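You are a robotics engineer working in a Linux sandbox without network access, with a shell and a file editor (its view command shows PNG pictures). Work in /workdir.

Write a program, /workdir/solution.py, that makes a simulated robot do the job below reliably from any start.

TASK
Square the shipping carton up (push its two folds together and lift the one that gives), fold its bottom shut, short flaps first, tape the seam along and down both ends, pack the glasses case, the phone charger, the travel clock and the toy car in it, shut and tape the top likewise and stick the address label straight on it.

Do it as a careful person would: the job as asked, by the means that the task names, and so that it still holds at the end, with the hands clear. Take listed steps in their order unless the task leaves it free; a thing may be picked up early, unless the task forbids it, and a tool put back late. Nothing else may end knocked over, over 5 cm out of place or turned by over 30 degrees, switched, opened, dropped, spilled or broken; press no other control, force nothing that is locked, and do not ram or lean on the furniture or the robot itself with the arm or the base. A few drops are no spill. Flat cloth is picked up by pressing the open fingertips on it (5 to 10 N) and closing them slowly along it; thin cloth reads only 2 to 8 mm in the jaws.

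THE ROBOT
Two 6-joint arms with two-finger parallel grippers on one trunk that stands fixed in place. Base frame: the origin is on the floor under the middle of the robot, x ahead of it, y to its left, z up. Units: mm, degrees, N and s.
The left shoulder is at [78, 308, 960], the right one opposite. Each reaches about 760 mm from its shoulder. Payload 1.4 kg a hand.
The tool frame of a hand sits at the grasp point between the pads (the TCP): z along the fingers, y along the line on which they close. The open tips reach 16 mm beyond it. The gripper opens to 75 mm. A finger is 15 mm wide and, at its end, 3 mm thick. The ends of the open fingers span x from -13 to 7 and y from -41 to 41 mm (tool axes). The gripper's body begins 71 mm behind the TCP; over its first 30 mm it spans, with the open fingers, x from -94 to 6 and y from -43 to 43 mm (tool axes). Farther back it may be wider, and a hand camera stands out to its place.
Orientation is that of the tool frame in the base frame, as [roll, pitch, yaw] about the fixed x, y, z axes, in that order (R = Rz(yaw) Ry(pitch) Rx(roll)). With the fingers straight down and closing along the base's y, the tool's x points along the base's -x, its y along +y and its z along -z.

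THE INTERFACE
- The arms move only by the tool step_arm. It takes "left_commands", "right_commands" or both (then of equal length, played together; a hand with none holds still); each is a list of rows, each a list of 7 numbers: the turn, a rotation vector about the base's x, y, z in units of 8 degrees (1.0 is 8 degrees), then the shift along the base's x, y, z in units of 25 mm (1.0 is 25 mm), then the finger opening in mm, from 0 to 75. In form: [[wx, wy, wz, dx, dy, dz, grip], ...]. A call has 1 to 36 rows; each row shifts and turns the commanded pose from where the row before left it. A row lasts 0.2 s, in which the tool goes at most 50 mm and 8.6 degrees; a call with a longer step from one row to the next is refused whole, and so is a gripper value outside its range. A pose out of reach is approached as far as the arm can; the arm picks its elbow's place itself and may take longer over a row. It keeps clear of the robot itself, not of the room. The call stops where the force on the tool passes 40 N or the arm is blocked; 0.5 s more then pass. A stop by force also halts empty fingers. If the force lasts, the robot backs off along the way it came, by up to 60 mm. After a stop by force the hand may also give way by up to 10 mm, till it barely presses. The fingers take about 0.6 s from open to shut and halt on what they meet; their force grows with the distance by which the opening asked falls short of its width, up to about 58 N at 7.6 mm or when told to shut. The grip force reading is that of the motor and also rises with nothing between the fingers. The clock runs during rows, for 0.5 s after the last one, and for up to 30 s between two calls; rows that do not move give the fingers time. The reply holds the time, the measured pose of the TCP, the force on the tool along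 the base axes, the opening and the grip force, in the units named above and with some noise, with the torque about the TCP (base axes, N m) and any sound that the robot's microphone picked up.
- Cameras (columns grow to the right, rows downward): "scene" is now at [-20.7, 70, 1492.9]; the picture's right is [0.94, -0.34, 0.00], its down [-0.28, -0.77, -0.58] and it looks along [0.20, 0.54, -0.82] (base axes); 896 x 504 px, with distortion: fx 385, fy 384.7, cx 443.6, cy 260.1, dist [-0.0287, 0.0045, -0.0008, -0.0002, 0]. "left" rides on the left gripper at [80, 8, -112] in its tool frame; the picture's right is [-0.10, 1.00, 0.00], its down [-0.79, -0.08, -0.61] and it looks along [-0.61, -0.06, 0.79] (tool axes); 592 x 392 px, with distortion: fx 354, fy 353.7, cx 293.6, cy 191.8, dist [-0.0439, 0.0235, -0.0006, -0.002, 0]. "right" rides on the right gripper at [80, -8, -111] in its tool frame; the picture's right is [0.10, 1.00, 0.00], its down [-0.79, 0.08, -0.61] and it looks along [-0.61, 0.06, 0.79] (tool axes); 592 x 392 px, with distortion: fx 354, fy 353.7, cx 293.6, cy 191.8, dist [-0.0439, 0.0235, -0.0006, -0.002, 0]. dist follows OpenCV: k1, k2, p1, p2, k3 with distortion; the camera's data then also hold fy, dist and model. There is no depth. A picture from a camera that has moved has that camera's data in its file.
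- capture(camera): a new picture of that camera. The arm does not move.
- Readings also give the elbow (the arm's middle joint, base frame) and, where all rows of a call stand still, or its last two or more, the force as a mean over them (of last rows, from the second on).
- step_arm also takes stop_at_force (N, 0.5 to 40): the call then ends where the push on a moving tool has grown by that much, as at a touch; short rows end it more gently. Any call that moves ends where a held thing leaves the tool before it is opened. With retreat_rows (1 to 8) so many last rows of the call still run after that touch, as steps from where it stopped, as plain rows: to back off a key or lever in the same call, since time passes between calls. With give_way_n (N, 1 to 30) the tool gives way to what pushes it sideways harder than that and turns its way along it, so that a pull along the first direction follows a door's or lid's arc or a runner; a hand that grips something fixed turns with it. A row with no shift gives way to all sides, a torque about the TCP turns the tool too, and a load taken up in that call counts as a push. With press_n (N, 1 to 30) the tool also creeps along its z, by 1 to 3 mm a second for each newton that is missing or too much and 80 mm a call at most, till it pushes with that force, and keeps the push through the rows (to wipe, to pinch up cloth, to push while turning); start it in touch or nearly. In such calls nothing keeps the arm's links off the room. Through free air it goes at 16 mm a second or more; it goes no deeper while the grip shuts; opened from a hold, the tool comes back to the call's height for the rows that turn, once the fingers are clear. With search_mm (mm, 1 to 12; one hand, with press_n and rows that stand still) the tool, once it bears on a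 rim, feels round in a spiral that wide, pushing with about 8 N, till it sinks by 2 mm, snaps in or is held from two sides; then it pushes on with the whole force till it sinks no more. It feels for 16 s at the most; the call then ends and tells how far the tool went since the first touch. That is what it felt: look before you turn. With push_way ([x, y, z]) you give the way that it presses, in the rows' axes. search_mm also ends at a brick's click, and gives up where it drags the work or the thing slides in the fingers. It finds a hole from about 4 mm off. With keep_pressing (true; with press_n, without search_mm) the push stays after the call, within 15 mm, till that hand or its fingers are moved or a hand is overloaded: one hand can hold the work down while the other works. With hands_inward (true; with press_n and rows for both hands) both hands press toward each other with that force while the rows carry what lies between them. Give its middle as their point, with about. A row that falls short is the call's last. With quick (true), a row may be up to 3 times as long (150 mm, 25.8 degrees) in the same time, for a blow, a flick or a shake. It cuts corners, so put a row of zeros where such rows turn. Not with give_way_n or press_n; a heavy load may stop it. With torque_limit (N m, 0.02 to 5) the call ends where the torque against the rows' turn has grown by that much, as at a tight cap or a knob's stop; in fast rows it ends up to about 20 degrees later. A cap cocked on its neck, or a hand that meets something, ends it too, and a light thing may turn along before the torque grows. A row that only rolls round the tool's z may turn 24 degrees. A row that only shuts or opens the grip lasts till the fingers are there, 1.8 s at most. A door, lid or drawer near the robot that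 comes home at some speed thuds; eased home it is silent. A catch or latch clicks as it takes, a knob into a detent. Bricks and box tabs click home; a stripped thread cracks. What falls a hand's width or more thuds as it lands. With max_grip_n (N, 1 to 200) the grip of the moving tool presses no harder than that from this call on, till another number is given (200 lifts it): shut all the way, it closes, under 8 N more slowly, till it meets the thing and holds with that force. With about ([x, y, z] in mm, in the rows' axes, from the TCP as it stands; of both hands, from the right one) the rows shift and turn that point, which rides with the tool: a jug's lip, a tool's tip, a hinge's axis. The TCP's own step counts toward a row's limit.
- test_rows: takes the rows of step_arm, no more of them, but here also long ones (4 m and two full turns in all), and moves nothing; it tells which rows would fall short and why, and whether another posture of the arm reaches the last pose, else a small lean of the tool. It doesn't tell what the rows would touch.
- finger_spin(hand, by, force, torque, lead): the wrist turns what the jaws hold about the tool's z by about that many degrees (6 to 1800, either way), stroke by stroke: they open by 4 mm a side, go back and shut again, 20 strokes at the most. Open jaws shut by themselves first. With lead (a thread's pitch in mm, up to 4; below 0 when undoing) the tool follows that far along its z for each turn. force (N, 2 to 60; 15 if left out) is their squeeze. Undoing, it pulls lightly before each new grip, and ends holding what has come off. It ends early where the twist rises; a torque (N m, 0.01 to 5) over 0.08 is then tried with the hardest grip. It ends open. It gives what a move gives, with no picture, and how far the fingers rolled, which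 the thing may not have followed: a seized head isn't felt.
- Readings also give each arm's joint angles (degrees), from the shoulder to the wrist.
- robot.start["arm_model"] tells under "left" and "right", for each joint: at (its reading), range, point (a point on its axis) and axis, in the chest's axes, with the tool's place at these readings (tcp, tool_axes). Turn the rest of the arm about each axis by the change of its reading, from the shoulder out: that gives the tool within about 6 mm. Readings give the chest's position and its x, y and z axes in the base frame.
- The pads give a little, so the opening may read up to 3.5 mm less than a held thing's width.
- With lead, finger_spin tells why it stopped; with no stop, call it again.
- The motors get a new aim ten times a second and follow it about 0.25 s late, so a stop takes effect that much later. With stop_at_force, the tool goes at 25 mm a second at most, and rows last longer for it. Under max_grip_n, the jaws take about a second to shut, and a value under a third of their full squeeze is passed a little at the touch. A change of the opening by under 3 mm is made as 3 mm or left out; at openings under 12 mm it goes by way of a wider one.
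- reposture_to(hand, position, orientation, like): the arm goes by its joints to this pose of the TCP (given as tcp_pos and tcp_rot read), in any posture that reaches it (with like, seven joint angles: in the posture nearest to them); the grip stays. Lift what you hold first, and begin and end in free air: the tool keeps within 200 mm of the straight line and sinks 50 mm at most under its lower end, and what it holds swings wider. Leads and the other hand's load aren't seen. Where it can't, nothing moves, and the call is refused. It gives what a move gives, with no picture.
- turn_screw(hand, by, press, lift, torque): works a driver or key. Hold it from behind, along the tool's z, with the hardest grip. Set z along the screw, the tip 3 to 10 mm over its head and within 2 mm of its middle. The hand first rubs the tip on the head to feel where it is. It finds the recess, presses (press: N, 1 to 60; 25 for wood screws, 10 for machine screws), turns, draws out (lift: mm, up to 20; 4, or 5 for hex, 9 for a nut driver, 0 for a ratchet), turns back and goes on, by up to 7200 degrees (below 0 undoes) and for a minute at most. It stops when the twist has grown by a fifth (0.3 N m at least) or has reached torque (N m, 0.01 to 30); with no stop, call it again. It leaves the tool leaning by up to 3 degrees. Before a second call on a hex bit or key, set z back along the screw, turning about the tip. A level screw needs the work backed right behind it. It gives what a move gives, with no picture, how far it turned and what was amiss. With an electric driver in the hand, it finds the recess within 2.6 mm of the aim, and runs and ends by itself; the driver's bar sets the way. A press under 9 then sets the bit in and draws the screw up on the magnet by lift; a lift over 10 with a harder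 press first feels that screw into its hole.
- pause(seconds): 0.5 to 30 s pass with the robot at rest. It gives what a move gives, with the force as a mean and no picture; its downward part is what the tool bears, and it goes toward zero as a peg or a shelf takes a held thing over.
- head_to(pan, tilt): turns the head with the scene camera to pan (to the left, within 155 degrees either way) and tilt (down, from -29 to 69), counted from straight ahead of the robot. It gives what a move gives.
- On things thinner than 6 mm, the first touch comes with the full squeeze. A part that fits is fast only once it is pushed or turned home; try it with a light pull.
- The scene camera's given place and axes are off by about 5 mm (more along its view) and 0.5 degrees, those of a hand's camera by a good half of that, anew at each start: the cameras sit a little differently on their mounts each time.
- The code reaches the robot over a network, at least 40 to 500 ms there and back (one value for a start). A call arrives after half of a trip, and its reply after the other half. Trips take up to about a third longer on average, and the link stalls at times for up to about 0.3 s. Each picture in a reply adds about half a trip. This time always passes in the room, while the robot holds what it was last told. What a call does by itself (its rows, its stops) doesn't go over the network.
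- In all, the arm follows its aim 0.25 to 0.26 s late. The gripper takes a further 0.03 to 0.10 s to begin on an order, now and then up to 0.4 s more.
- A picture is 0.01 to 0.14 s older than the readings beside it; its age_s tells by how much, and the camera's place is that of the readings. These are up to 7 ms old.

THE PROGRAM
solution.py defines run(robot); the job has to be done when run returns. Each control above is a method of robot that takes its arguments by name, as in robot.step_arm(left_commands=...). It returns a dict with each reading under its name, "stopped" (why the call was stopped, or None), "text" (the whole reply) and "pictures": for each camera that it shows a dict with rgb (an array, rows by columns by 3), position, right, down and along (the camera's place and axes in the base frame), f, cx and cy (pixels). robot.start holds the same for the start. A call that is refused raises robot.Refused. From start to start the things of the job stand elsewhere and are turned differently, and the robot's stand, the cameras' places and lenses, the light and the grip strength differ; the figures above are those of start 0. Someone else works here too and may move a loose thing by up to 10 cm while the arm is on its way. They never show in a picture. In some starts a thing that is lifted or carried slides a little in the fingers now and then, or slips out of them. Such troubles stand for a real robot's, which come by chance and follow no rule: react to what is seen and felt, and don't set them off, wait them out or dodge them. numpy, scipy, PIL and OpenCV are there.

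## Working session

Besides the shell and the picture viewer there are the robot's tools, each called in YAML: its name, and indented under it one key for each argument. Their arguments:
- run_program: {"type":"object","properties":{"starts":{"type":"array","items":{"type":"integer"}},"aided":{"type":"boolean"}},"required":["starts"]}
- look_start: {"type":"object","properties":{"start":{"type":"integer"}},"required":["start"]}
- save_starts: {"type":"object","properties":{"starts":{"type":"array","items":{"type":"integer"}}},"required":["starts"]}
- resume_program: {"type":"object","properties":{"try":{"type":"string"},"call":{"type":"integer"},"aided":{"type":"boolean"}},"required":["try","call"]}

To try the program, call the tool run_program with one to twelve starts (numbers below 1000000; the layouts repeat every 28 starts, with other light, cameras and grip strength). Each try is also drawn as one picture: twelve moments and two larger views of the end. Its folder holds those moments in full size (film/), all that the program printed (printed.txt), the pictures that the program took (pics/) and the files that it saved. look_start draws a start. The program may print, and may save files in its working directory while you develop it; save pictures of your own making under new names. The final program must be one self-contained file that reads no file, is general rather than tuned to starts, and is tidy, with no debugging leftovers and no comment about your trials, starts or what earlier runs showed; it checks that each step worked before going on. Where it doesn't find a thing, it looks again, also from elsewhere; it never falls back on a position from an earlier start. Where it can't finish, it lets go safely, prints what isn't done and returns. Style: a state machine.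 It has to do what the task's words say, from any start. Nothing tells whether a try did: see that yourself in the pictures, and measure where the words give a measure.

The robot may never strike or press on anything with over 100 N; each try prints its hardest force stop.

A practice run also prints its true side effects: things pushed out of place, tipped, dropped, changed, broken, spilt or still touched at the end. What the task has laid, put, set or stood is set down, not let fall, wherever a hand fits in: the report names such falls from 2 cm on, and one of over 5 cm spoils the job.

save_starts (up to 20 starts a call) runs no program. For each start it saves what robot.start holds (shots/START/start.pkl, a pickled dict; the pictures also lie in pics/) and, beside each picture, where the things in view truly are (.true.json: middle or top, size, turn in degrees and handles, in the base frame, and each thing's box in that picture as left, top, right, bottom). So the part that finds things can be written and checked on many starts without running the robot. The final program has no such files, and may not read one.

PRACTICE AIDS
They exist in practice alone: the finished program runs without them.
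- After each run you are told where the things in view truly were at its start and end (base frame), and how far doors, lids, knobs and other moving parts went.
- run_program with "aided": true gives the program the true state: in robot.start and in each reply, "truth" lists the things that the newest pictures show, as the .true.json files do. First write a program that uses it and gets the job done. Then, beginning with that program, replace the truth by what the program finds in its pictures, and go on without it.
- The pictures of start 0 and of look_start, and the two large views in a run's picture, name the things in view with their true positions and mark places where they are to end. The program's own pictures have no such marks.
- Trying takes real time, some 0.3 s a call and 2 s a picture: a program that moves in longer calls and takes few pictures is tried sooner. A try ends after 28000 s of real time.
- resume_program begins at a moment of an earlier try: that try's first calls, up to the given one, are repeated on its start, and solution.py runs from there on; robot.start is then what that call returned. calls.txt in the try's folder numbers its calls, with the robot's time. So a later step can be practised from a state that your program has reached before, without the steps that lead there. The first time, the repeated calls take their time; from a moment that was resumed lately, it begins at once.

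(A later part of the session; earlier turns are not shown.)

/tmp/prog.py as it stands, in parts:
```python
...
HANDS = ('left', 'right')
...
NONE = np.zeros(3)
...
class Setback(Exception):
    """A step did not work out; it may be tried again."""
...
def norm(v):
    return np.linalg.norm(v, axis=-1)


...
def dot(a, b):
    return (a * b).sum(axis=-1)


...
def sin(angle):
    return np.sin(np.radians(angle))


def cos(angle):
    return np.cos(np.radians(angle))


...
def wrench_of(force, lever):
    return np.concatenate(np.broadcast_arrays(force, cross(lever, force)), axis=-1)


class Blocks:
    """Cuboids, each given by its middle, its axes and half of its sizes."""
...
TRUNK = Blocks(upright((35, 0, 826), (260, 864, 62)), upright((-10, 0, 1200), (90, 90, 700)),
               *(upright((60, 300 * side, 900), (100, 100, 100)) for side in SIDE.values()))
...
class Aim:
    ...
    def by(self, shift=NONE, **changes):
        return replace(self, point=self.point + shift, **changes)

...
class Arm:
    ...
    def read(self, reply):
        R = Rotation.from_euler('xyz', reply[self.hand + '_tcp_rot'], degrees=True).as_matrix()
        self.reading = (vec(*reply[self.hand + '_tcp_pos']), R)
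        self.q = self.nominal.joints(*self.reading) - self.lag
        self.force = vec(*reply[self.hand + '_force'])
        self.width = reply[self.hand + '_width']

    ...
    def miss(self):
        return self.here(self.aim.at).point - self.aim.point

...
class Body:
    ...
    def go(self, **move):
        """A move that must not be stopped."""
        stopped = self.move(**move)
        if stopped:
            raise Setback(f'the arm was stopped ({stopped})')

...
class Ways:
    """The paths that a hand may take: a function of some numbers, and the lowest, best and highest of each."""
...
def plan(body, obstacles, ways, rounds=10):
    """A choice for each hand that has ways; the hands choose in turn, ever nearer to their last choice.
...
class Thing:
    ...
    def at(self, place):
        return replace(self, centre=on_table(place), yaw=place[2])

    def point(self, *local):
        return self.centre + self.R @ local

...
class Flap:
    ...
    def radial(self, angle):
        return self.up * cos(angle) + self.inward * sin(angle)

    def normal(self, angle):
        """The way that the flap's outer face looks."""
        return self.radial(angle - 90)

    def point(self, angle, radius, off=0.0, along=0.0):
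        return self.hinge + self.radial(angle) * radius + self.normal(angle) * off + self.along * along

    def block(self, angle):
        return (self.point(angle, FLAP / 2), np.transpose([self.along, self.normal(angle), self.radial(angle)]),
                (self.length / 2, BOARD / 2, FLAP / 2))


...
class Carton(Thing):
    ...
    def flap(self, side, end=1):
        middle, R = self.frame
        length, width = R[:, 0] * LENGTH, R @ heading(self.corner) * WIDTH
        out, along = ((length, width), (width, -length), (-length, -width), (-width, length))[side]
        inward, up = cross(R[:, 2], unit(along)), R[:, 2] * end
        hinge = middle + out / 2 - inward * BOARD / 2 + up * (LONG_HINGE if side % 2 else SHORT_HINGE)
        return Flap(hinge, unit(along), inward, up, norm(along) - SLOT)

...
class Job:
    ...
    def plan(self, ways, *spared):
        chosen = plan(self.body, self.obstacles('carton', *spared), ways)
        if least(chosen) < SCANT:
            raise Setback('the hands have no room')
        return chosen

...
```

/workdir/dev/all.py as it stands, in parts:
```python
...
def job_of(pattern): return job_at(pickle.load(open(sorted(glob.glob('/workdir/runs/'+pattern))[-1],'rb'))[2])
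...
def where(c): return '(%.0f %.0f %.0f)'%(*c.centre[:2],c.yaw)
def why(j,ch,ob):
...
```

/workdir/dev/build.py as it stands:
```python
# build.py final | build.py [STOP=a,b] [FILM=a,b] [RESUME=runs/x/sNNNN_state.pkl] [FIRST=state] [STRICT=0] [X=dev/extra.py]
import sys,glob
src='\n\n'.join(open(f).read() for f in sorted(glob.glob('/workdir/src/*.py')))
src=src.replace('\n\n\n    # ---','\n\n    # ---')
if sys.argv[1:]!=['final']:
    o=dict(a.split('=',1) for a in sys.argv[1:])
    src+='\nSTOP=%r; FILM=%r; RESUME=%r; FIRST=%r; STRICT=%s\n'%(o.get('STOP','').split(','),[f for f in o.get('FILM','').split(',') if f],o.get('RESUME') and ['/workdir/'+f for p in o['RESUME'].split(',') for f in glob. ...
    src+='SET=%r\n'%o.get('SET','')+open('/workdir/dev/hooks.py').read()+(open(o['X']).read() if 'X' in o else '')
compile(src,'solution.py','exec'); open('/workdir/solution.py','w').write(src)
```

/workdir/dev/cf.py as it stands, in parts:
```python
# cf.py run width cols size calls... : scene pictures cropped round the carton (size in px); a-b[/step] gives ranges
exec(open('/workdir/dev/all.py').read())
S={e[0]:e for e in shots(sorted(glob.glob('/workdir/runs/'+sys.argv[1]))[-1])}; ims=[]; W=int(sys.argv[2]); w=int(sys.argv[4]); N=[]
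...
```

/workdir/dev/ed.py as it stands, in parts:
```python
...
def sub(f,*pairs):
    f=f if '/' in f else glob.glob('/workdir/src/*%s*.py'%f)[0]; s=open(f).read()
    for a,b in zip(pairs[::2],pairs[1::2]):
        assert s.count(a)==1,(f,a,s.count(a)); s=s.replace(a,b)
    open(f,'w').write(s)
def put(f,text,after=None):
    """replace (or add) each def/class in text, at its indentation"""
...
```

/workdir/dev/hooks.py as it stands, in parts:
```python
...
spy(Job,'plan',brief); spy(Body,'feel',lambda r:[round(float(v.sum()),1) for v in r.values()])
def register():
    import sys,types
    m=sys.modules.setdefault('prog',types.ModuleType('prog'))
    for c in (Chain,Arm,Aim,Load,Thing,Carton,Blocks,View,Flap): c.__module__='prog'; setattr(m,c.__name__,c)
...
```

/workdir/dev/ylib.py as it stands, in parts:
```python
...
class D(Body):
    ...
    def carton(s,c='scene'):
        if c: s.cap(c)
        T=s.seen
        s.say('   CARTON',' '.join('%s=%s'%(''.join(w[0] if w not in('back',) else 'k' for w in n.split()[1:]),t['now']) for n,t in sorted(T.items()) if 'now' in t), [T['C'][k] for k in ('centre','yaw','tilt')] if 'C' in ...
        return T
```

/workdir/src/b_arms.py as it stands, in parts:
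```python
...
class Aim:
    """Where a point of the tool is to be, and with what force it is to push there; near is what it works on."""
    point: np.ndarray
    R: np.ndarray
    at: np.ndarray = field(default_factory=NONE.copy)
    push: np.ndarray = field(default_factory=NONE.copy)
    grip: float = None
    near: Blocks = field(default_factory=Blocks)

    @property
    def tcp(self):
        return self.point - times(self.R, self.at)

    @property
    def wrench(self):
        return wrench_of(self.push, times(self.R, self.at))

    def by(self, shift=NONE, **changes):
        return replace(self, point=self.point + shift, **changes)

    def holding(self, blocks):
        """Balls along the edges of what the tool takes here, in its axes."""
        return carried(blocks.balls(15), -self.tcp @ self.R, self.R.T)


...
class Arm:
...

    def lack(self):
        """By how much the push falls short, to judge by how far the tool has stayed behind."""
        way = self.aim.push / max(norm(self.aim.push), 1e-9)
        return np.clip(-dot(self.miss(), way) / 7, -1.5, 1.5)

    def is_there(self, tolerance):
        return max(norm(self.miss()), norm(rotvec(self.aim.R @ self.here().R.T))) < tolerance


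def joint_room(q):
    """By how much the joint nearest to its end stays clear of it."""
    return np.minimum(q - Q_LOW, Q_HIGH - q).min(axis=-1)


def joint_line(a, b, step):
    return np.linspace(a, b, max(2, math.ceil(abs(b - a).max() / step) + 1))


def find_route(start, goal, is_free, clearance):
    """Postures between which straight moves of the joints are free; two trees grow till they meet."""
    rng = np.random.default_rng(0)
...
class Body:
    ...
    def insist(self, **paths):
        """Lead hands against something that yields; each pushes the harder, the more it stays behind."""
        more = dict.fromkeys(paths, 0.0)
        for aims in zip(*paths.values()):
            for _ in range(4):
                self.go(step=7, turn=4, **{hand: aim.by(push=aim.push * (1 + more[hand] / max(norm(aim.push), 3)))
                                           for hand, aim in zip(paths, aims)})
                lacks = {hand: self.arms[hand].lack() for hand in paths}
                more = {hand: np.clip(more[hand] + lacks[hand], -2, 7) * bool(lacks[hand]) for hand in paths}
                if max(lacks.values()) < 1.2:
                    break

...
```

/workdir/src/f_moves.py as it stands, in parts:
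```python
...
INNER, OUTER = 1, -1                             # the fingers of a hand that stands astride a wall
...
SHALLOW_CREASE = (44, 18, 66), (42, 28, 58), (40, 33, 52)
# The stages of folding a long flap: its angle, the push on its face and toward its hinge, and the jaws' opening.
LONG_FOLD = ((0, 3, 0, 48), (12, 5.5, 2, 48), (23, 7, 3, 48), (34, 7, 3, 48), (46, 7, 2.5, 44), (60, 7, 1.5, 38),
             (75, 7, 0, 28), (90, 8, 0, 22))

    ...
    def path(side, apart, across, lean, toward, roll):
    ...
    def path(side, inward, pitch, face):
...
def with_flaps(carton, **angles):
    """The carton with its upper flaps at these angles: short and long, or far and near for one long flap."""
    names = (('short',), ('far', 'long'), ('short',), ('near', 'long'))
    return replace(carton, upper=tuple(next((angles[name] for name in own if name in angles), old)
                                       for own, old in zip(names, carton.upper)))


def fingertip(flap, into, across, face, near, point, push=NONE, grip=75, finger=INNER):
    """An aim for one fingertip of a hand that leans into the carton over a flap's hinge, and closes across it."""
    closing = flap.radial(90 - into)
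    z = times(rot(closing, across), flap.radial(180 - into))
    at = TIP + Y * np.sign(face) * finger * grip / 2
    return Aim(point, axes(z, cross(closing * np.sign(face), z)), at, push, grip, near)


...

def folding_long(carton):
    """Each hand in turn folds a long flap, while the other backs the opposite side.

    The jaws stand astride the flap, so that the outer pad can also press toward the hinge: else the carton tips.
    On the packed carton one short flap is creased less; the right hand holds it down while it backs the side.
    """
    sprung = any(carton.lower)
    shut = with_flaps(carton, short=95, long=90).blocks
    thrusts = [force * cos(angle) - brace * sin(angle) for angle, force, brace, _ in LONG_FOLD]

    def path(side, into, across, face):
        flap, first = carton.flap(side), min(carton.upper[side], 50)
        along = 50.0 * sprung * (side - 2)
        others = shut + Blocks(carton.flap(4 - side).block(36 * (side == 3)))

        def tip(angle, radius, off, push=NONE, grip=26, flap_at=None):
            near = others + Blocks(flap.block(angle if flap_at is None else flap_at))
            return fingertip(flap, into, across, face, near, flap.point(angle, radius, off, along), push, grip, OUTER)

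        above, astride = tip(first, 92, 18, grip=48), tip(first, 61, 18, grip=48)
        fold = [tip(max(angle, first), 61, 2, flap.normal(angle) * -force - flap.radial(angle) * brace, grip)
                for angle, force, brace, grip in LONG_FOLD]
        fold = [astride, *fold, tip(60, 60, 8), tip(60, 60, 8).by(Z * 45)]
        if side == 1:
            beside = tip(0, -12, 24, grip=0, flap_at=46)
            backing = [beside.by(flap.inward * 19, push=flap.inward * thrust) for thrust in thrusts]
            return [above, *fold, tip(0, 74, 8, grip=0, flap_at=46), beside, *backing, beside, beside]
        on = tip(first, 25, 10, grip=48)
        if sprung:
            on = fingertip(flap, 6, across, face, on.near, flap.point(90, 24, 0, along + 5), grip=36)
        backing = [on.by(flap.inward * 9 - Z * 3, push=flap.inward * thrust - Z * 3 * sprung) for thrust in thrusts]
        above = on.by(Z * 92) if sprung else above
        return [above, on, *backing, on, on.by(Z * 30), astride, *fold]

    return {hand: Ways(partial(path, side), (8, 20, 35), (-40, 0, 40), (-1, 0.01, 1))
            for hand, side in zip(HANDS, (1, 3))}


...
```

```bash
cd /workdir && python3 - <<'E'
import sys; sys.path.insert(0,'/workdir/dev')
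from ed import *
sub('f_moves','''(12, 5.5, 2, 48), (23, 7, 3, 48), (34, 7, 3, 48), (46, 7, 2.5, 44), (60, 7, 1.5, 38),
             (75, 7, 0, 28)''','''(12, 6, 2, 48), (22, 8, 2.5, 48), (34, 8, 2.5, 48), (46, 8, 2, 44), (60, 8, 1, 38),
             (75, 8, 0, 28)''',
'''        def tip(angle, radius, off, push=NONE, grip=26, flap_at=None):''','''        def tip(angle, radius, off, grip=26, flap_at=None):''','along), push, grip, OUTER)','along), NONE, grip, OUTER)',
'''61, 2, flap.normal(angle) * -force - flap.radial(angle) * brace, grip)''','''64, 2, grip).by(push=flap.normal(angle) * -force, brace=flap.radial(angle) * -brace)''','tip(first, 61, 18','tip(first, 64, 18',
'on = tip(first, 25, 10, grip=48)','on = tip(first, 28, 7, grip=48)')
sub('b_arms','''    near: Blocks = field(default_factory=Blocks)
''','''    near: Blocks = field(default_factory=Blocks)
    brace: np.ndarray = field(default_factory=NONE.copy)             # a further push that the work does not yield to
''','wrench_of(self.push, times','wrench_of(self.push + self.brace, times','dot(self.miss(), way) / 7','dot(self.miss(), way) / 6','max(lacks.values()) < 1.2','max(lacks.values()) < 1')
sub('dev/hooks.py','def register():','Aim.brace=NONE\ndef register():')
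E
python3 dev/build.py STOP=tape RESUME='082_start31/s0118*' && echo ok
```

```text
ok
```

resume_program:
  try: "082_start31"
  call: 118
  aided: true

```text
start 31: the program ran to its end; ended at 354 s after 38 calls; force stops 0; side effects: lp carton is still touched; lp carton front bottom is still touched; picture: runs/084_start31/film.png
truly, at the start (base frame, mm): glasses case middle [478.0, -279.0, 762.0], turned -87.0 degrees; shipping carton inside top [429.0, 145.0, 818.0], turned -112.0 degrees; phone charger middle [386.0, -203.0, 758.0], turned -93.0 degrees; travel clock middle [383.0, -278.0, 772.0], turned -84.0 degrees; toy car middle [385.0, -356.0, 763.0], turned -86.0 degrees; address label middle [600.0, -232.0, 815.0], turned -75.0 degrees; shipping carton back bottom flap middle [332.0, 23.0, 751.0], turned to 0.0 degrees (shut 90.0, open 0.0); shipping carton right bottom flap middle [322.0, -11.0, 744.0], turned to -0.0 degrees (shut 90.0, open 0.0); lost property tray middle [432.0, -280.0, 747.0], turned -89.0 degrees; shipping carton front bottom flap middle [388.0, 162.0, 742.0], turned to 0.0 degrees (shut 90.0, open 0.0); shipping carton back wall middle [414.0, -10.0, 751.0], turned to 178.0 degrees (shut 90.0, open 0.0); shipping carton right wall middle [401.0, -43.0, 744.0], turned to 2.0 degrees (shut 90.0, open 0.0); shipping carton left bottom flap middle [404.0, 193.0, 748.0], turned to 0.0 degrees (shut 90.0, open 0.0); shipping carton right top flap middle [480.0, -74.0, 744.0], turned to -0.0 degrees (shut 90.0, open 0.0); shipping carton left wall middle [483.0, 162.0, 748.0], turned to 2.0 degrees (shut 90.0, open 0.0); shipping carton back top flap middle [497.0, -43.0, 751.0], turned to 0.0 degrees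 (shut 90.0, open 0.0)
truly, at the end (base frame, mm): shipping carton middle [402.0, 49.0, 866.0], turned -48.0 degrees; shipping carton inside top [454.0, 96.0, 920.0], turned -48.0 degrees; phone charger middle [386.0, -203.0, 758.0], turned -93.0 degrees; travel clock middle [384.0, -278.0, 772.0], turned -84.0 degrees; address label middle [600.0, -232.0, 815.0], turned -75.0 degrees; shipping carton front bottom flap middle [392.0, 40.0, 953.0], turned to -3.0 degrees (shut 90.0, open 0.0); shipping carton back wall middle [519.0, 147.0, 886.0], turned to 92.6 degrees (shut 90.0, open 0.0); shipping carton back bottom flap middle [491.0, 121.0, 959.0], turned to 46.7 degrees (shut 90.0, open 0.0); shipping carton left bottom flap middle [405.0, 147.0, 924.0], turned to 87.1 degrees (shut 90.0, open 0.0); shipping carton right bottom flap middle [507.0, 40.0, 923.0], turned to 88.6 degrees (shut 90.0, open 0.0); shipping carton back top flap middle [528.0, 154.0, 798.0], turned to 1.0 degrees (shut 90.0, open 0.0); shipping carton left wall middle [386.0, 181.0, 876.0], turned to 87.4 degrees (shut 90.0, open 0.0); shipping carton front top flap middle [411.0, 57.0, 778.0], turned to -1.2 degrees (shut 90.0, open 0.0); shipping carton left top flap middle [394.0, 189.0, 792.0], turned to 0.0 degrees (shut 90.0, open 0.0); red tape gun middle [458.0, 379.0, 769.0], turned -4.0 degrees; carton leaflet middle [815.0, -3.0, 873.0], turned -81.0 degrees
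truly, parts that move: shipping carton back bottom flap turns from 90 (shut) to 0 (open) degrees: 0 at the start, -0.8 to 90.3 on the way, 46.7 at the end; shipping carton right bottom flap turns from 90 (shut) to 0 (open) degrees: -0 at the start, -0 to 97.5 on the way, 88.6 at the end; shipping carton front bottom flap turns from 90 (shut) to 0 (open) degrees: 0 at the start, -3.4 to 5.8 on the way, -3 at the end; shipping carton back wall turns from 90 (shut) to 0 (open) degrees: 178 at the start, 92.5 to 178 on the way, 92.6 at the end; shipping carton right wall turns from 90 (shut) to 0 (open) degrees: 2 at the start, 2 to 87.4 on the way, 87.4 at the end; shipping carton left bottom flap turns from 90 (shut) to 0 (open) degrees: 0 at the start, 0 to 97.1 on the way, 87.1 at the end; shipping carton right top flap turns from 90 (shut) to 0 (open) degrees: -0 at the start, -0 to -0 on the way, -0 at the end; shipping carton left wall turns from 90 (shut) to 0 (open) degrees: 2 at the start, 2 to 87.5 on the way, 87.4 at the end
156 fold_long_flaps the arm was stopped (stopped in row 3 (right hand)
```

```bash
cd /workdir; dev/L 31 130 | grep -v perf | sed 's/lbf=8. rbf=8. //'
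```

```text
resumed 118 fold_long_flaps 0.6
== fold_long_flaps 118 t 0 cpu 0.5
  plan l 25/24 [ 42 -21   0] r 21/18 [ 33 -31   0]
  seen 128 (422 80 -46.0) S c90 [92  0 94  0] -> (425 84 -46.4) S c90 [92  0 94  0] 0.68 err [-5.  1.  1.] -1.4 lbf=87
  seen 128 (452 106 -112.6) S c90 [92  0 94  0] -> (444 96 -122.9) S c90 [92  0 94  0] 0.23 err [  6. 108.   1.] -77.9 lbf=87
  seen 128 (422 80 -46.0) S c90 [92  0 94  0] -> (425 84 -46.4) S c90 [92  0 94  0] 0.68 err [-5.  1.  1.] -1.4 lbf=87
  seen 128 (452 106 -112.6) S c90 [92  0 94  0] -> (444 96 -122.9) S c90 [92  0 94  0] 0.23 err [  6. 108.   1.] -77.9 lbf=87
  plan l 7/5 [23 28  0] r 7/2 [35 -1  0]
131 insi l 1,-1,-3 p0 w48 r -1,0,2 p0 w48 lbf=87 C=374,30,866/-45/90
132 insi l -3,-2,-2 p3 w48 r 2,6,5 p3 w48 kbf=5 lbf=87 C=376,33,866/-46/90
133 insi l -1,1,-3 p5 w48 r 3,5,6 p5 w48 kbf=12 fbf=4 lbf=87 C=376,33,866/-46/90
134 insi l 0,2,-3 p7 w48 r 3,5,6 p5 w48 kbf=21 fbf=4 lbf=87 C=375,32,866/-46/90
135 insi l -1,1,-5 p7 w48 r 2,5,5 p3 w48 kbf=38 fbf=4 lbf=87 C=375,32,866/-46/90
136 insi l 0,2,-4 p7 w45 r 2,5,5 p2 w48 kbf=49 fbf=5 lbf=87 C=375,32,866/-46/90
137 insi l 1,2,-5 p6 w38 r 2,4,5 p1 w48 kbf=65 fbf=4 lbf=87 C=375,32,866/-46/90
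138 insi l 1,3,-5 p6 w28 r 1,4,4 p1 w48 kbf=82 fbf=3 lbf=89 C=375,32,866/-46/90
139 insi l 1,3,2 p6 w21 r 1,3,3 p0 w48  C=375,32,866/-46/90
140 insi l 1,-2,0 p0 w27 r 1,1,2 p0 w48 kbf=58 lbf=88 C=375,32,866/-46/90
141 insi l 0,-2,-2 p0 w27 r -1,1,1 p0 w48 kbf=47 lbf=88 C=374,30,866/-46/90
142 insi l 0,-3,-1 p0 w0 r 0,1,3 p0 w48 kbf=47 lbf=88 C=374,30,866/-46/90
143 insi l 0,-3,-1 p0 w0 r 0,1,3 p0 w48 kbf=47 lbf=88 C=374,30,866/-46/90
144 insi l -6,-5,-3 p3 w0 r 4,6,7 p3 w48 kbf=47 fbf=6 lbf=88 C=371,26,867/-46/90
145 insi l -7,-5,-3 p4 w0 r -1,4,-6 p5 w48 kbf=47 fbf=4 lbf=87 C=368,23,900/-46/104
146 insi l -6,-3,-4 p4 w0 r -8,-2,-9 p6 w48 kbf=47 fbf=5 lbf=87 C=370,25,897/-46/103
147 insi l 0,2,-5 p3 w0 r -13,-11,-18 p7 w48 kbf=47 fbf=4 lbf=87 C=378,28,892/-45/101
148 insi l 10,4,-3 p2 w0 r -19,-16,-26 p7 w43 kbf=47 lbf=87 C=384,36,881/-47/96
149 insi l 8,4,-2 p4 w0 r -19,-17,-26 p7 w43 kbf=47 lbf=87 C=384,36,881/-47/96
150 insi l 5,1,-2 p5 w0 r -22,-20,-27 p7 w43 kbf=47 lbf=87 C=382,33,879/-47/95
151 insi l 5,1,-1 p5 w0 r -30,-29,-34 p7 w38 kbf=47 lbf=87 C=384,34,866/-47/90
152 insi l 13,7,-1 p4 w0 r -28,-27,-19 p6 w28 kbf=47 fbf=-3 ftf=-5 lbf=87 C=391,41,866/-47/90
153 insi l 13,7,-1 p5 w0 r -28,-27,-19 p6 w28 kbf=47 fbf=-3 ftf=-5 lbf=87 C=391,41,866/-47/90
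154 insi l 12,6,-1 p6 w0 r -28,-27,-19 p6 w28 kbf=47 fbf=-3 ftf=-5 lbf=87 C=391,41,866/-47/90
155 insi l 12,6,-1 p7 w0 r -28,-27,-19 p6 w28 kbf=47 fbf=-3 ftf=-5 lbf=87 C=391,41,866/-47/90
  >> 156 stopped in row 3 (right hand): the held thing left the tool; the commanded pose is now the measured one
156 insi l 0,0,0 p0 w0 r 0,0,0 p0 w20 kbf=47 fbf=-3 lbf=87 C=403,49,866/-48/82
SETBACK the arm was stopped (stopped in row 3 (right hand): the held thing left the tool; the commanded pose is now the measured o
```

```bash
cd /workdir && python3 - <<'E'
import sys; sys.path.insert(0,'/workdir/dev')
from ed import *
put('f_moves','''
def folding_long(carton):
    """Each hand in turn folds a long flap with its outer pad, while the other backs the opposite side.

    So that the carton does not tip, the left hand keeps its own flap down as it backs its side.
    On the packed carton one short flap is creased less, and the right hand keeps that down.
    """
    packed = any(carton.lower)
    shut = with_flaps(carton, short=95, long=90).blocks
    thrusts = [force * cos(angle) - brace * sin(angle) for angle, force, brace, _ in LONG_FOLD]

    def path(side, into, across, face):
        flap, first = carton.flap(side), min(carton.upper[side], 50)
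        along = 50.0 * packed * (side - 2)

        def tip(angle, radius, off, grip):
            return fingertip(flap, into, across, face, shut + Blocks(flap.block(angle)),
                             flap.point(angle, radius, off, along), NONE, grip, OUTER)

        above, astride, released = tip(first, 92, 18, 48), tip(first, 64, 18, 48), tip(60, 60, 8, 26)
        fold = [tip(max(angle, first), 64, 2, grip).by(push=flap.normal(angle) * -force, brace=flap.radial(angle) * -brace)
                for angle, force, brace, grip in LONG_FOLD]
        fold = [astride, *fold, released, released.by(Z * 40)]
        if side == 1:
            on = fingertip(flap, into, across, face, shut, flap.point(90, 31, 2, along), grip=46)
            backing = [on.by(flap.inward * 9, push=flap.inward * thrust, brace=Z * -11) for thrust in thrusts]
            return [above, *fold, on.by(Z * 50), on.by(brace=Z * -8), *backing, on.by(Z * 20), on.by(Z * 50)]
        on = tip(first, 28, 7, 48)
        if packed:
            on = fingertip(flap, 6, across, face, on.near, flap.point(90, 24, 0, along + 5), grip=36)
            above = on.by(Z * 92)
        backing = [on.by(flap.inward * 9 - Z * 3, push=flap.inward * thrust, brace=Z * -3 * packed) for thrust in thrusts]
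        return [above, on, *backing, on, on.by(Z * 30), astride, *fold]

    return {hand: Ways(partial(path, side), (17, 25, 36), (-40, 0, 40), (-1, 0.01, 1))
            for hand, side in zip(HANDS, (1, 3))}
''')
put('b_arms','''
    def lack(self):
        """How far the tool has stayed behind in the way that it pushes."""
        return -dot(self.miss(), self.aim.push) / max(norm(self.aim.push), 1e-9)

    def insist(self, **paths):
        """Lead hands against something that yields; each pushes the harder, the more it stays behind."""
        more = dict.fromkeys(paths, 0.0)
        for aims in zip(*paths.values()):
            for _ in range(4):
                self.go(step=7, turn=4, **{hand: aim.by(push=aim.push * (1 + more[hand] / max(norm(aim.push), 3)))
                                           for hand, aim in zip(paths, aims)})
                lacks = {hand: self.arms[hand].lack() for hand in paths}
                more = {hand: np.clip(more[hand] + np.clip(lack / 6, -1.5, 1.5), -2, 7) * bool(lack)
                        for hand, lack in lacks.items()}
                if max(lacks.values()) < 6:
                    break
            if max(lacks.values()) > 20:
                raise Setback('the card does not yield')
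''')
E
python3 dev/build.py STOP=tape RESUME='082_start31/s0118*' && echo ok
```

```text
ok
```

resume_program:
  try: "082_start31"
  call: 118
  aided: true

```text
start 31: the program ran to its end; ended at 365 s after 44 calls; force stops 0; side effects: lp carton is still touched; lp carton back is still touched; lp carton back bottom is still touched; lp carton front bottom is still touched; picture: runs/085_start31/film.png
truly, at the start (base frame, mm): glasses case middle [478.0, -279.0, 762.0], turned -87.0 degrees; shipping carton inside top [429.0, 145.0, 818.0], turned -112.0 degrees; phone charger middle [386.0, -203.0, 758.0], turned -93.0 degrees; travel clock middle [383.0, -278.0, 772.0], turned -84.0 degrees; toy car middle [385.0, -356.0, 763.0], turned -86.0 degrees; address label middle [600.0, -232.0, 815.0], turned -75.0 degrees; shipping carton back bottom flap middle [332.0, 23.0, 751.0], turned to 0.0 degrees (shut 90.0, open 0.0); shipping carton right bottom flap middle [322.0, -11.0, 744.0], turned to -0.0 degrees (shut 90.0, open 0.0); lost property tray middle [432.0, -280.0, 747.0], turned -89.0 degrees; shipping carton front bottom flap middle [388.0, 162.0, 742.0], turned to 0.0 degrees (shut 90.0, open 0.0); shipping carton back wall middle [414.0, -10.0, 751.0], turned to 178.0 degrees (shut 90.0, open 0.0); shipping carton right wall middle [401.0, -43.0, 744.0], turned to 2.0 degrees (shut 90.0, open 0.0); shipping carton left bottom flap middle [404.0, 193.0, 748.0], turned to 0.0 degrees (shut 90.0, open 0.0); shipping carton right top flap middle [480.0, -74.0, 744.0], turned to -0.0 degrees (shut 90.0, open 0.0); shipping carton left wall middle [483.0, 162.0, 748.0], turned to 2.0 degrees (shut 90.0, open 0.0);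 shipping carton back top flap middle [497.0, -43.0, 751.0], turned to 0.0 degrees (shut 90.0, open 0.0)
truly, at the end (base frame, mm): shipping carton middle [455.0, 110.0, 866.0], turned -28.0 degrees; shipping carton inside top [490.0, 178.0, 911.0], turned -28.0 degrees; toy car middle [385.0, -356.0, 763.0], turned -86.0 degrees; address label middle [600.0, -232.0, 815.0], turned -75.0 degrees; shipping carton front bottom flap middle [454.0, 109.0, 955.0], turned to -1.1 degrees (shut 90.0, open 0.0); shipping carton back bottom flap middle [514.0, 209.0, 918.0], turned to 88.6 degrees (shut 90.0, open 0.0); shipping carton back wall middle [532.0, 243.0, 866.0], turned to 92.6 degrees (shut 90.0, open 0.0); shipping carton left bottom flap middle [427.0, 209.0, 913.0], turned to 90.0 degrees (shut 90.0, open 0.0); shipping carton right bottom flap middle [559.0, 144.0, 913.0], turned to 90.0 degrees (shut 90.0, open 0.0); shipping carton left wall middle [394.0, 229.0, 866.0], turned to 87.4 degrees (shut 90.0, open 0.0); shipping carton back top flap middle [531.0, 242.0, 778.0], turned to 1.9 degrees (shut 90.0, open 0.0); shipping carton front top flap middle [454.0, 110.0, 778.0], turned to -0.8 degrees (shut 90.0, open 0.0); shipping carton left top flap middle [394.0, 229.0, 782.0], turned to 0.0 degrees (shut 90.0, open 0.0); red tape gun middle [458.0, 379.0, 769.0], turned -4.0 degrees; carton leaflet middle [815.0, -3.0, 873.0], turned -81.0 degrees; label feeder middle [625.0, -225.0, 777.0], turned -75.0 degrees
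truly, parts that move: shipping carton back bottom flap turns from 90 (shut) to 0 (open) degrees: 0 at the start, -0.8 to 90.3 on the way, 88.6 at the end; shipping carton right bottom flap turns from 90 (shut) to 0 (open) degrees: -0 at the start, -0 to 97.5 on the way, 90 at the end; shipping carton front bottom flap turns from 90 (shut) to 0 (open) degrees: 0 at the start, -1.5 to 16.9 on the way, -1.1 at the end; shipping carton back wall turns from 90 (shut) to 0 (open) degrees: 178 at the start, 87.6 to 178 on the way, 92.6 at the end; shipping carton right wall turns from 90 (shut) to 0 (open) degrees: 2 at the start, 2 to 92.4 on the way, 91.3 at the end; shipping carton left bottom flap turns from 90 (shut) to 0 (open) degrees: 0 at the start, 0 to 97.1 on the way, 90 at the end; shipping carton right top flap turns from 90 (shut) to 0 (open) degrees: -0 at the start, -0 to -0 on the way, -0 at the end; shipping carton left wall turns from 90 (shut) to 0 (open) degrees: 2 at the start, 2 to 91.3 on the way, 87.4 at the end
162 fold_long_flaps the arm was stopped (stopped in row 1 (right hand)
```

```bash
cd /workdir; dev/L 31 130 | grep -v perf | sed 's/lbf=8. rbf=8. //'
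```

```text
resumed 118 fold_long_flaps 0.6
== fold_long_flaps 118 t 0 cpu 0.5
  plan l 25/22 [38 31  0] r 25/25 [43 11  0]
  seen 129 (481 169 -32.2) S c90 [92  0 94  0] -> (479 175 -29.3) S c90 [92  0 94  0] 0.84 err [-8.  4.  1.] 0.7 lbf=87
  seen 129 (452 106 -112.6) S c90 [92  0 94  0] -> (431 147 -107.7) S c90 [92  0 94  0] 0.21 err [-92.  66.   1.] -77.7 lbf=87
  plan l 8/5 [29 30  0] r 8/4 [34 -1  0]
135 insi l -1,-1,2 p0 w48 r -1,-1,1 p0 w48 lbf=87 C=449,104,866/-30/90
136 insi l -3,-3,2 p3 w48 r 2,4,4 p3 w48 kbf=4 lbf=87 C=453,108,866/-28/90
137 insi l -2,0,0 p5 w48 r 2,5,5 p5 w48 kbf=12 fbf=3 lbf=87 C=452,107,866/-27/90
138 insi l -1,2,0 p7 w48 r 2,5,4 p5 w48 kbf=19 fbf=4 lbf=87 C=452,106,866/-27/90
139 insi l 0,2,1 p7 w48 r 1,3,4 p3 w48 kbf=31 fbf=4 lbf=87 C=452,105,866/-27/90
140 insi l -2,0,-2 p8 w45 r 1,3,4 p2 w48 kbf=49 fbf=4 lbf=87 C=451,105,866/-27/90
141 insi l 0,1,-2 p7 w38 r 1,2,3 p1 w48 kbf=63 fbf=3 lbf=87 C=451,105,866/-27/90
142 insi l 0,2,-1 p7 w28 r 1,1,3 p1 w48 kbf=78 lbf=89 C=451,105,866/-27/90
143 insi l 0,3,3 p7 w21 r 1,0,2 p0 w48  C=451,105,866/-27/90
144 insi l 0,-1,5 p0 w24 r 0,0,-1 p0 w48 kbf=54 lbf=87 C=451,104,866/-27/90
145 insi l -1,-1,3 p0 w24 r 0,1,2 p0 w48 kbf=46 lbf=87 C=451,103,866/-27/90
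146 insi l 2,-1,4 p0 w46 r 0,2,-1 p0 w48 kbf=46 lbf=87 C=451,103,866/-27/90
147 insi l -2,0,2 p0 w46 r 0,2,-1 p0 w48  C=451,104,866/-27/90
148 insi l -1,3,1 p3 w46 r 5,7,10 p3 w48 fbf=6 ftf=4 C=450,101,866/-27/90
149 insi l -2,0,2 p6 w46 r 0,-1,-4 p5 w48 fbf=12 ftf=4 C=450,101,866/-27/90
150 insi l -4,-3,2 p7 w46 r -3,-4,-4 p7 w48 fbf=17 ftf=3 C=450,102,866/-27/90
151 insi l -2,0,2 p5 w46 r -12,-19,-20 p7 w48 fbf=14 C=451,104,866/-27/90
152 insi l -2,0,1 p5 w46 r -12,-19,-20 p8 w48 fbf=14 C=451,104,866/-27/90
153 insi l -2,1,2 p4 w46 r -12,-18,-20 p9 w48 fbf=14 C=452,105,866/-27/90
154 insi l -1,2,1 p4 w46 r -11,-16,-20 p11 w48 fbf=15 C=452,106,866/-27/90
155 insi l 2,8,1 p3 w46 r -17,-24,-32 p11 w46 ktf=8 fbf=9 ftf=-4 C=456,113,866/-27/90
156 insi l 1,7,1 p5 w46 r -18,-26,-41 p11 w46 ktf=7 fbf=5 ftf=-3 C=455,112,866/-27/90
157 insi l 1,5,2 p6 w46 r -19,-27,-42 p10 w46 ktf=7 fbf=5 ftf=-3 C=455,111,866/-27/90
158 insi l 0,5,2 p6 w46 r -24,-36,-34 p8 w38 ktf=6 fbf=4 C=455,111,866/-27/90
159 insi l 2,7,1 p4 w46 r -27,-41,-20 p7 w28 ktf=8 ftf=-3 C=456,112,866/-27/90
160 insi l 1,6,2 p5 w46 r -27,-41,-20 p6 w28 ktf=8 ftf=-3 C=456,112,866/-27/90
161 insi l 1,6,2 p6 w46 r -27,-41,-20 p6 w28 ktf=8 ftf=-3 C=456,112,866/-27/90
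  >> 162 stopped in row 1 (right hand): the held thing left the tool; the commanded pose is now the measured one
162 insi l 0,0,0 p0 w46 r 0,0,0 p0 w28 kbf=89 C=455,110,866/-28/90
SETBACK the arm was stopped (stopped in row 1 (right hand): the held thing left the tool; the commanded pose is now the measured o
```

```bash
cd /workdir && python3 - <<'E'
import sys; sys.path.insert(0,'/workdir/dev')
from ed import *
sub('f_moves','''the push on its face and toward its hinge, and the jaws' opening.
LONG_FOLD = ((0, 3, 0, 48), (12, 6, 2, 48), (22, 8, 2.5, 48), (34, 8, 2.5, 48), (46, 8, 2, 44), (60, 8, 1, 38),
             (75, 8, 0, 28), (90, 8, 0, 22))''','''the push that it takes, and the jaws' opening.
LONG_FOLD = (0, 2, 48), (12, 5.5, 48), (22, 7.5, 48), (34, 7.5, 48), (46, 7.5, 44), (60, 8, 38), (75, 8, 28), (90, 9, 22)''',
'[force * cos(angle) - brace * sin(angle) for angle, force, brace, _ in LONG_FOLD]','[force * cos(angle) for angle, force, _ in LONG_FOLD]',
''', brace=flap.radial(angle) * -brace)
                for angle, force, brace, grip in LONG_FOLD]''',''')
                for angle, force, grip in LONG_FOLD]''','(17, 25, 36), (-40','(24 - 6 * side, 30 - 5 * side, 36), (-40')
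E
cat > /tmp/t.py <<'E'
exec(open('/workdir/dev/all.py').read())
j=job_of('082_start31/s0118*'); c0=j.things['carton']
for low in ((0,)*4,(90,)*4):
  for p in ((479,175,-29),(425,84,-46),(440,100,-48),(444,70,-48),(430,10,-45),(455,-10,-47),(400,90,-60)):
    c=replace(c0,lower=low).at(p); ch=plan(j.body,TRUNK,folding_long(c)); print(where(c),why(j,ch,TRUNK))
E
python3 /tmp/t.py
```

```text
(479 175 -29) l[28 30  0] 10:arm1@7 14:hi3@0 18:lo2@0 | r[34 -2  0] 8:lo2@23 10:arm1@7
(425 84 -46) l[30 31  0] 7:arm1@7 9:hi3@0 20:lo2@0 | r[26  2  0] 7:arm1@7 24:near4@2
(440 100 -48) l[28 34  0] 6:arm1@7 8:hi3@0 16:lo2@0 | r[25  3  0] 6:arm1@7 24:near4@2
(444 70 -48) l[29 35  0] 6:arm1@7 14:lo2@0 14:hi3@0 | r[25  7  0] 6:arm1@7 24:near4@2
(430 10 -45) l[28 29  0] 6:arm1@7 7:lo2@0 9:hi3@0 | r[25  4  0] 6:arm1@7 24:near4@2
(455 -10 -47) l[30 37  0] 7:arm1@7 9:lo2@0 | r[25  4  0] 7:arm1@7 24:near4@2
(400 90 -60) l[28 38  0] 5:hi3@0 6:arm1@7 23:lo2@0 | r[25  3  0] 6:arm1@7 24:near4@2
(479 175 -29) l[31 40  0] -4:arm27@6 21:near27@14 | r[ 22 -38   0] -18:lo2@19 -14:near25@1 -12:arm30@4
(425 84 -46) l[29 29  0] 13:arm5@20 20:lo2@0 | r[16  6  0] 11:near20@2 13:arm0@20
(440 100 -48) l[28 34  0] 14:arm5@20 22:lo2@0 | r[18  5  0] 11:near20@2 14:arm0@20 24:hi3@0
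(444 70 -48) l[27 33  0] 14:arm15@6 15:lo2@0 | r[20  5  0] 12:near20@2 14:arm30@6
(430 10 -45) l[27 30  0] 14:arm1@7 14:lo2@0 | r[21  5  0] 12:near20@2 14:arm10@7
(455 -10 -47) l[26 37  0] 12:lo2@0 14:arm5@20 | r[20  5  0] 11:near20@2 14:arm0@20
(400 90 -60) l[28 31  0] 13:hi3@0 13:arm5@20 13:lo2@0 | r[15 12  0] 10:near20@2 13:arm0@20
```

```bash
cd /workdir && sed -i 's/on = tip(first, 28, 7, 48)/on = tip(first, 30, 7, 35)/; s/tip(first, 92, 18, 48), tip(first, 64, 18, 48)/tip(first, 88, 16, 48), tip(first, 64, 16, 48)/' src/f_moves.py && python3 /tmp/t.py | head -7; python3 dev/build.py STOP=tape RESUME='082_start31/s0118*' && echo ok
```

```text
(479 175 -29) l[27 29  0] 19:hi3@0 19:arm3@21 20:lo2@0 | r[36 -1  0] 17:near9@2 17:lo2@23 19:arm1@21
(425 84 -46) l[27 30  0] 14:hi3@0 16:arm5@20 22:lo2@0 | r[25  2  0] 16:arm1@20 19:near9@1
(440 100 -48) l[27 34  0] 15:hi3@0 16:arm1@21 19:lo2@0 | r[24  0  0] 16:arm1@21 19:near9@1 21:lo2@23
(444 70 -48) l[27 33  0] 14:lo2@0 14:hi3@0 16:arm1@21 | r[24  0  0] 16:arm1@21 19:near9@1
(430 10 -45) l[28 30  0] 14:lo2@0 16:arm1@21 | r[24 -1  0] 16:arm1@21 19:near9@1
(455 -10 -47) l[27 36  0] 14:lo2@0 16:arm1@21 | r[24  0  0] 16:arm1@21 19:near9@1
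(400 90 -60) l[25 36  0] 15:hi3@0 16:arm3@21 | r[24  3  0] 16:arm1@21 19:near9@1
ok
```

resume_program:
  try: "082_start31"
  call: 118
  aided: true

```text
start 31: the program ran to its end; ended at 355 s after 37 calls; force stops 0; side effects: none; picture: runs/086_start31/film.png
truly, at the start (base frame, mm): glasses case middle [478.0, -279.0, 762.0], turned -87.0 degrees; shipping carton inside top [429.0, 145.0, 818.0], turned -112.0 degrees; phone charger middle [386.0, -203.0, 758.0], turned -93.0 degrees; travel clock middle [383.0, -278.0, 772.0], turned -84.0 degrees; toy car middle [385.0, -356.0, 763.0], turned -86.0 degrees; address label middle [600.0, -232.0, 815.0], turned -75.0 degrees; shipping carton back bottom flap middle [332.0, 23.0, 751.0], turned to 0.0 degrees (shut 90.0, open 0.0); shipping carton right bottom flap middle [322.0, -11.0, 744.0], turned to -0.0 degrees (shut 90.0, open 0.0); lost property tray middle [432.0, -280.0, 747.0], turned -89.0 degrees; shipping carton front bottom flap middle [388.0, 162.0, 742.0], turned to 0.0 degrees (shut 90.0, open 0.0); shipping carton back wall middle [414.0, -10.0, 751.0], turned to 178.0 degrees (shut 90.0, open 0.0); shipping carton right wall middle [401.0, -43.0, 744.0], turned to 2.0 degrees (shut 90.0, open 0.0); shipping carton left bottom flap middle [404.0, 193.0, 748.0], turned to 0.0 degrees (shut 90.0, open 0.0); shipping carton right top flap middle [480.0, -74.0, 744.0], turned to -0.0 degrees (shut 90.0, open 0.0); shipping carton left wall middle [483.0, 162.0, 748.0], turned to 2.0 degrees (shut 90.0, open 0.0); shipping carton back top flap middle [497.0, -43.0, 751.0], turned to 0.0 degrees (shut 90.0, open 0.0)
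truly, at the end (base frame, mm): shipping carton middle [346.0, 35.0, 866.0], turned -54.0 degrees; glasses case middle [478.0, -279.0, 762.0], turned -87.0 degrees; phone charger middle [386.0, -203.0, 758.0], turned -93.0 degrees; travel clock middle [384.0, -278.0, 772.0], turned -84.0 degrees; toy car middle [385.0, -356.0, 763.0], turned -86.0 degrees; address label middle [600.0, -232.0, 815.0], turned -75.0 degrees; shipping carton left bottom flap middle [366.0, 136.0, 914.0], turned to 88.9 degrees (shut 90.0, open 0.0); shipping carton back bottom flap middle [450.0, 101.0, 940.0], turned to 53.0 degrees (shut 90.0, open 0.0); shipping carton front bottom flap middle [369.0, 51.0, 944.0], turned to 46.1 degrees (shut 90.0, open 0.0)
truly, parts that move: shipping carton back bottom flap turns from 90 (shut) to 0 (open) degrees: 0 at the start, -0.8 to 90.3 on the way, 53 at the end; shipping carton right bottom flap turns from 90 (shut) to 0 (open) degrees: -0 at the start, -0 to 97.5 on the way, 87.6 at the end; shipping carton front bottom flap turns from 90 (shut) to 0 (open) degrees: 0 at the start, -1.3 to 90.3 on the way, 46.1 at the end; shipping carton back wall turns from 90 (shut) to 0 (open) degrees: 178 at the start, 91.1 to 178 on the way, 92.6 at the end; shipping carton right wall turns from 90 (shut) to 0 (open) degrees: 2 at the start, 2 to 88.9 on the way, 88.4 at the end; shipping carton left bottom flap turns from 90 (shut) to 0 (open) degrees: 0 at the start, 0 to 97.1 on the way, 88.9 at the end; shipping carton right top flap turns from 90 (shut) to 0 (open) degrees: -0 at the start, -0 to -0 on the way, -0 at the end; shipping carton left wall turns from 90 (shut) to 0 (open) degrees: 2 at the start, 2 to 88.4 on the way, 87.4 at the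 end
```

```bash
cd /workdir; dev/L 31 130 | grep -v perf | sed 's/lbf=8. rbf=8. //'
```

```text
resumed 118 fold_long_flaps 0.6
== fold_long_flaps 118 t 0 cpu 0.4
  plan l 25/24 [ 42 -21   0] r 25/24 [ 43 -22   0]
  seen 126 (399 77 -54.5) S c90 [92  0 94  0] -> (403 81 -54.3) S c90 [92  0 94  0] 0.76 err [-5.  2.  1.] 0.7 lbf=87
  seen 126 (452 106 -112.6) S c90 [92  0 94  0] -> (423 74 -110.1) S c90 [92  0 94  0] 0.33 err [ 5. 65.  1.] -55.1 lbf=87
  plan l 14/11 [26 33  0] r 14/12 [24 -1  0]
131 insi l -1,0,3 p0 w48 r -1,-1,0 p0 w35 lbf=87 C=346,35,866/-55/90
132 insi l -3,0,4 p2 w48 r 2,3,2 p2 w35 kbf=4 lbf=87 C=348,38,866/-54/90
133 insi l -4,1,5 p5 w48 r 3,3,2 p5 w35 kbf=12 fbf=4 lbf=87 C=348,37,866/-54/90
134 insi l -5,0,3 p7 w48 r 3,3,3 p6 w35 kbf=23 fbf=5 lbf=87 C=347,37,866/-54/90
135 insi l -3,2,3 p6 w48 r 3,3,2 p4 w35 kbf=33 fbf=5 lbf=87 C=347,37,866/-54/90
136 insi l -5,1,2 p6 w45 r 3,3,2 p3 w35 kbf=47 fbf=5 lbf=87 C=347,36,866/-54/90
137 insi l -6,0,0 p7 w40 r 2,2,2 p2 w35 kbf=63 fbf=5 lbf=87 C=347,37,866/-54/90
138 insi l -5,1,0 p6 w28 r 1,1,1 p1 w35 kbf=78 fbf=3 lbf=88 C=347,37,866/-54/90
139 insi l -4,3,2 p7 w22 r 1,1,1 p0 w35  C=347,37,866/-54/90
140 insi l 0,-1,5 p0 w25 r 0,0,-1 p0 w35 kbf=54 lbf=87 C=347,36,866/-54/90
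141 insi l -1,0,3 p0 w25 r 0,0,1 p0 w35 kbf=46 lbf=87 C=347,35,866/-54/90
142 insi l 1,0,3 p0 w46 r 0,-1,-1 p0 w47 kbf=46 lbf=87 C=347,35,866/-54/90
143 insi l -3,1,1 p0 w47 r 0,-1,-1 p0 w47  C=347,35,866/-54/90
144 insi l 1,4,1 p2 w47 r 3,4,2 p2 w47 fbf=4 ftf=4 C=344,33,866/-54/90
145 insi l -3,2,1 p6 w46 r 2,3,2 p5 w47 fbf=13 ftf=4 C=344,33,866/-54/90
146 insi l -5,0,2 p7 w46 r 1,3,2 p6 w47 fbf=21 C=345,34,866/-54/90
147 insi l -5,1,1 p6 w46 r 0,2,3 p6 w47 fbf=31 C=345,34,866/-54/90
148 insi l -3,1,1 p4 w46 r 1,3,3 p6 w44 fbf=44 C=345,34,866/-54/90
149 insi l -3,2,1 p3 w47 r 3,5,-2 p7 w37 fbf=62 C=345,34,866/-54/90
150 insi l -2,2,1 p1 w47 r 3,6,-2 p6 w28 fbf=77 C=346,34,866/-54/90
151 insi l -2,3,0 p0 w47 r 2,5,-1 p7 w22  C=345,34,866/-54/90
152 insi l -2,-1,5 p0 w46 r 1,0,-1 p0 w25 kbf=58 fbf=55 lbf=89 C=346,34,866/-54/90
153 insi l -1,0,3 p0 w46 r 1,-1,-1 p0 w25 kbf=53 fbf=46 lbf=89 C=346,35,866/-54/90
  seen 155 (403 81 -54.3) S c90 [92 46 94 46] -> (403 83 -53.5) S c90 [92 52 94 50] 0.75 err [-5.  2.  1.] 0.5 kbf=53 fbf=46 lbf=8
  seen 155 (403 81 -54.3) S c90 [92  0 94  0] -> (409 83 -53.9) S c90 [92  0 94  0] 0.37 err [1. 2. 1.] 0.1 kbf=53 fbf=46 lbf=89
  seen 155 (403 81 -54.3) S c90 [92 46 94 46] -> (403 83 -53.5) S c90 [92 52 94 50] 0.75 err [-5.  2.  1.] 0.5 kbf=53 fbf=46 lbf=8
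  seen 155 (403 81 -54.3) S c90 [92  0 94  0] -> (409 83 -53.9) S c90 [92  0 94  0] 0.37 err [1. 2. 1.] 0.1 kbf=53 fbf=46 lbf=89
== stop tape 155 355.1
```

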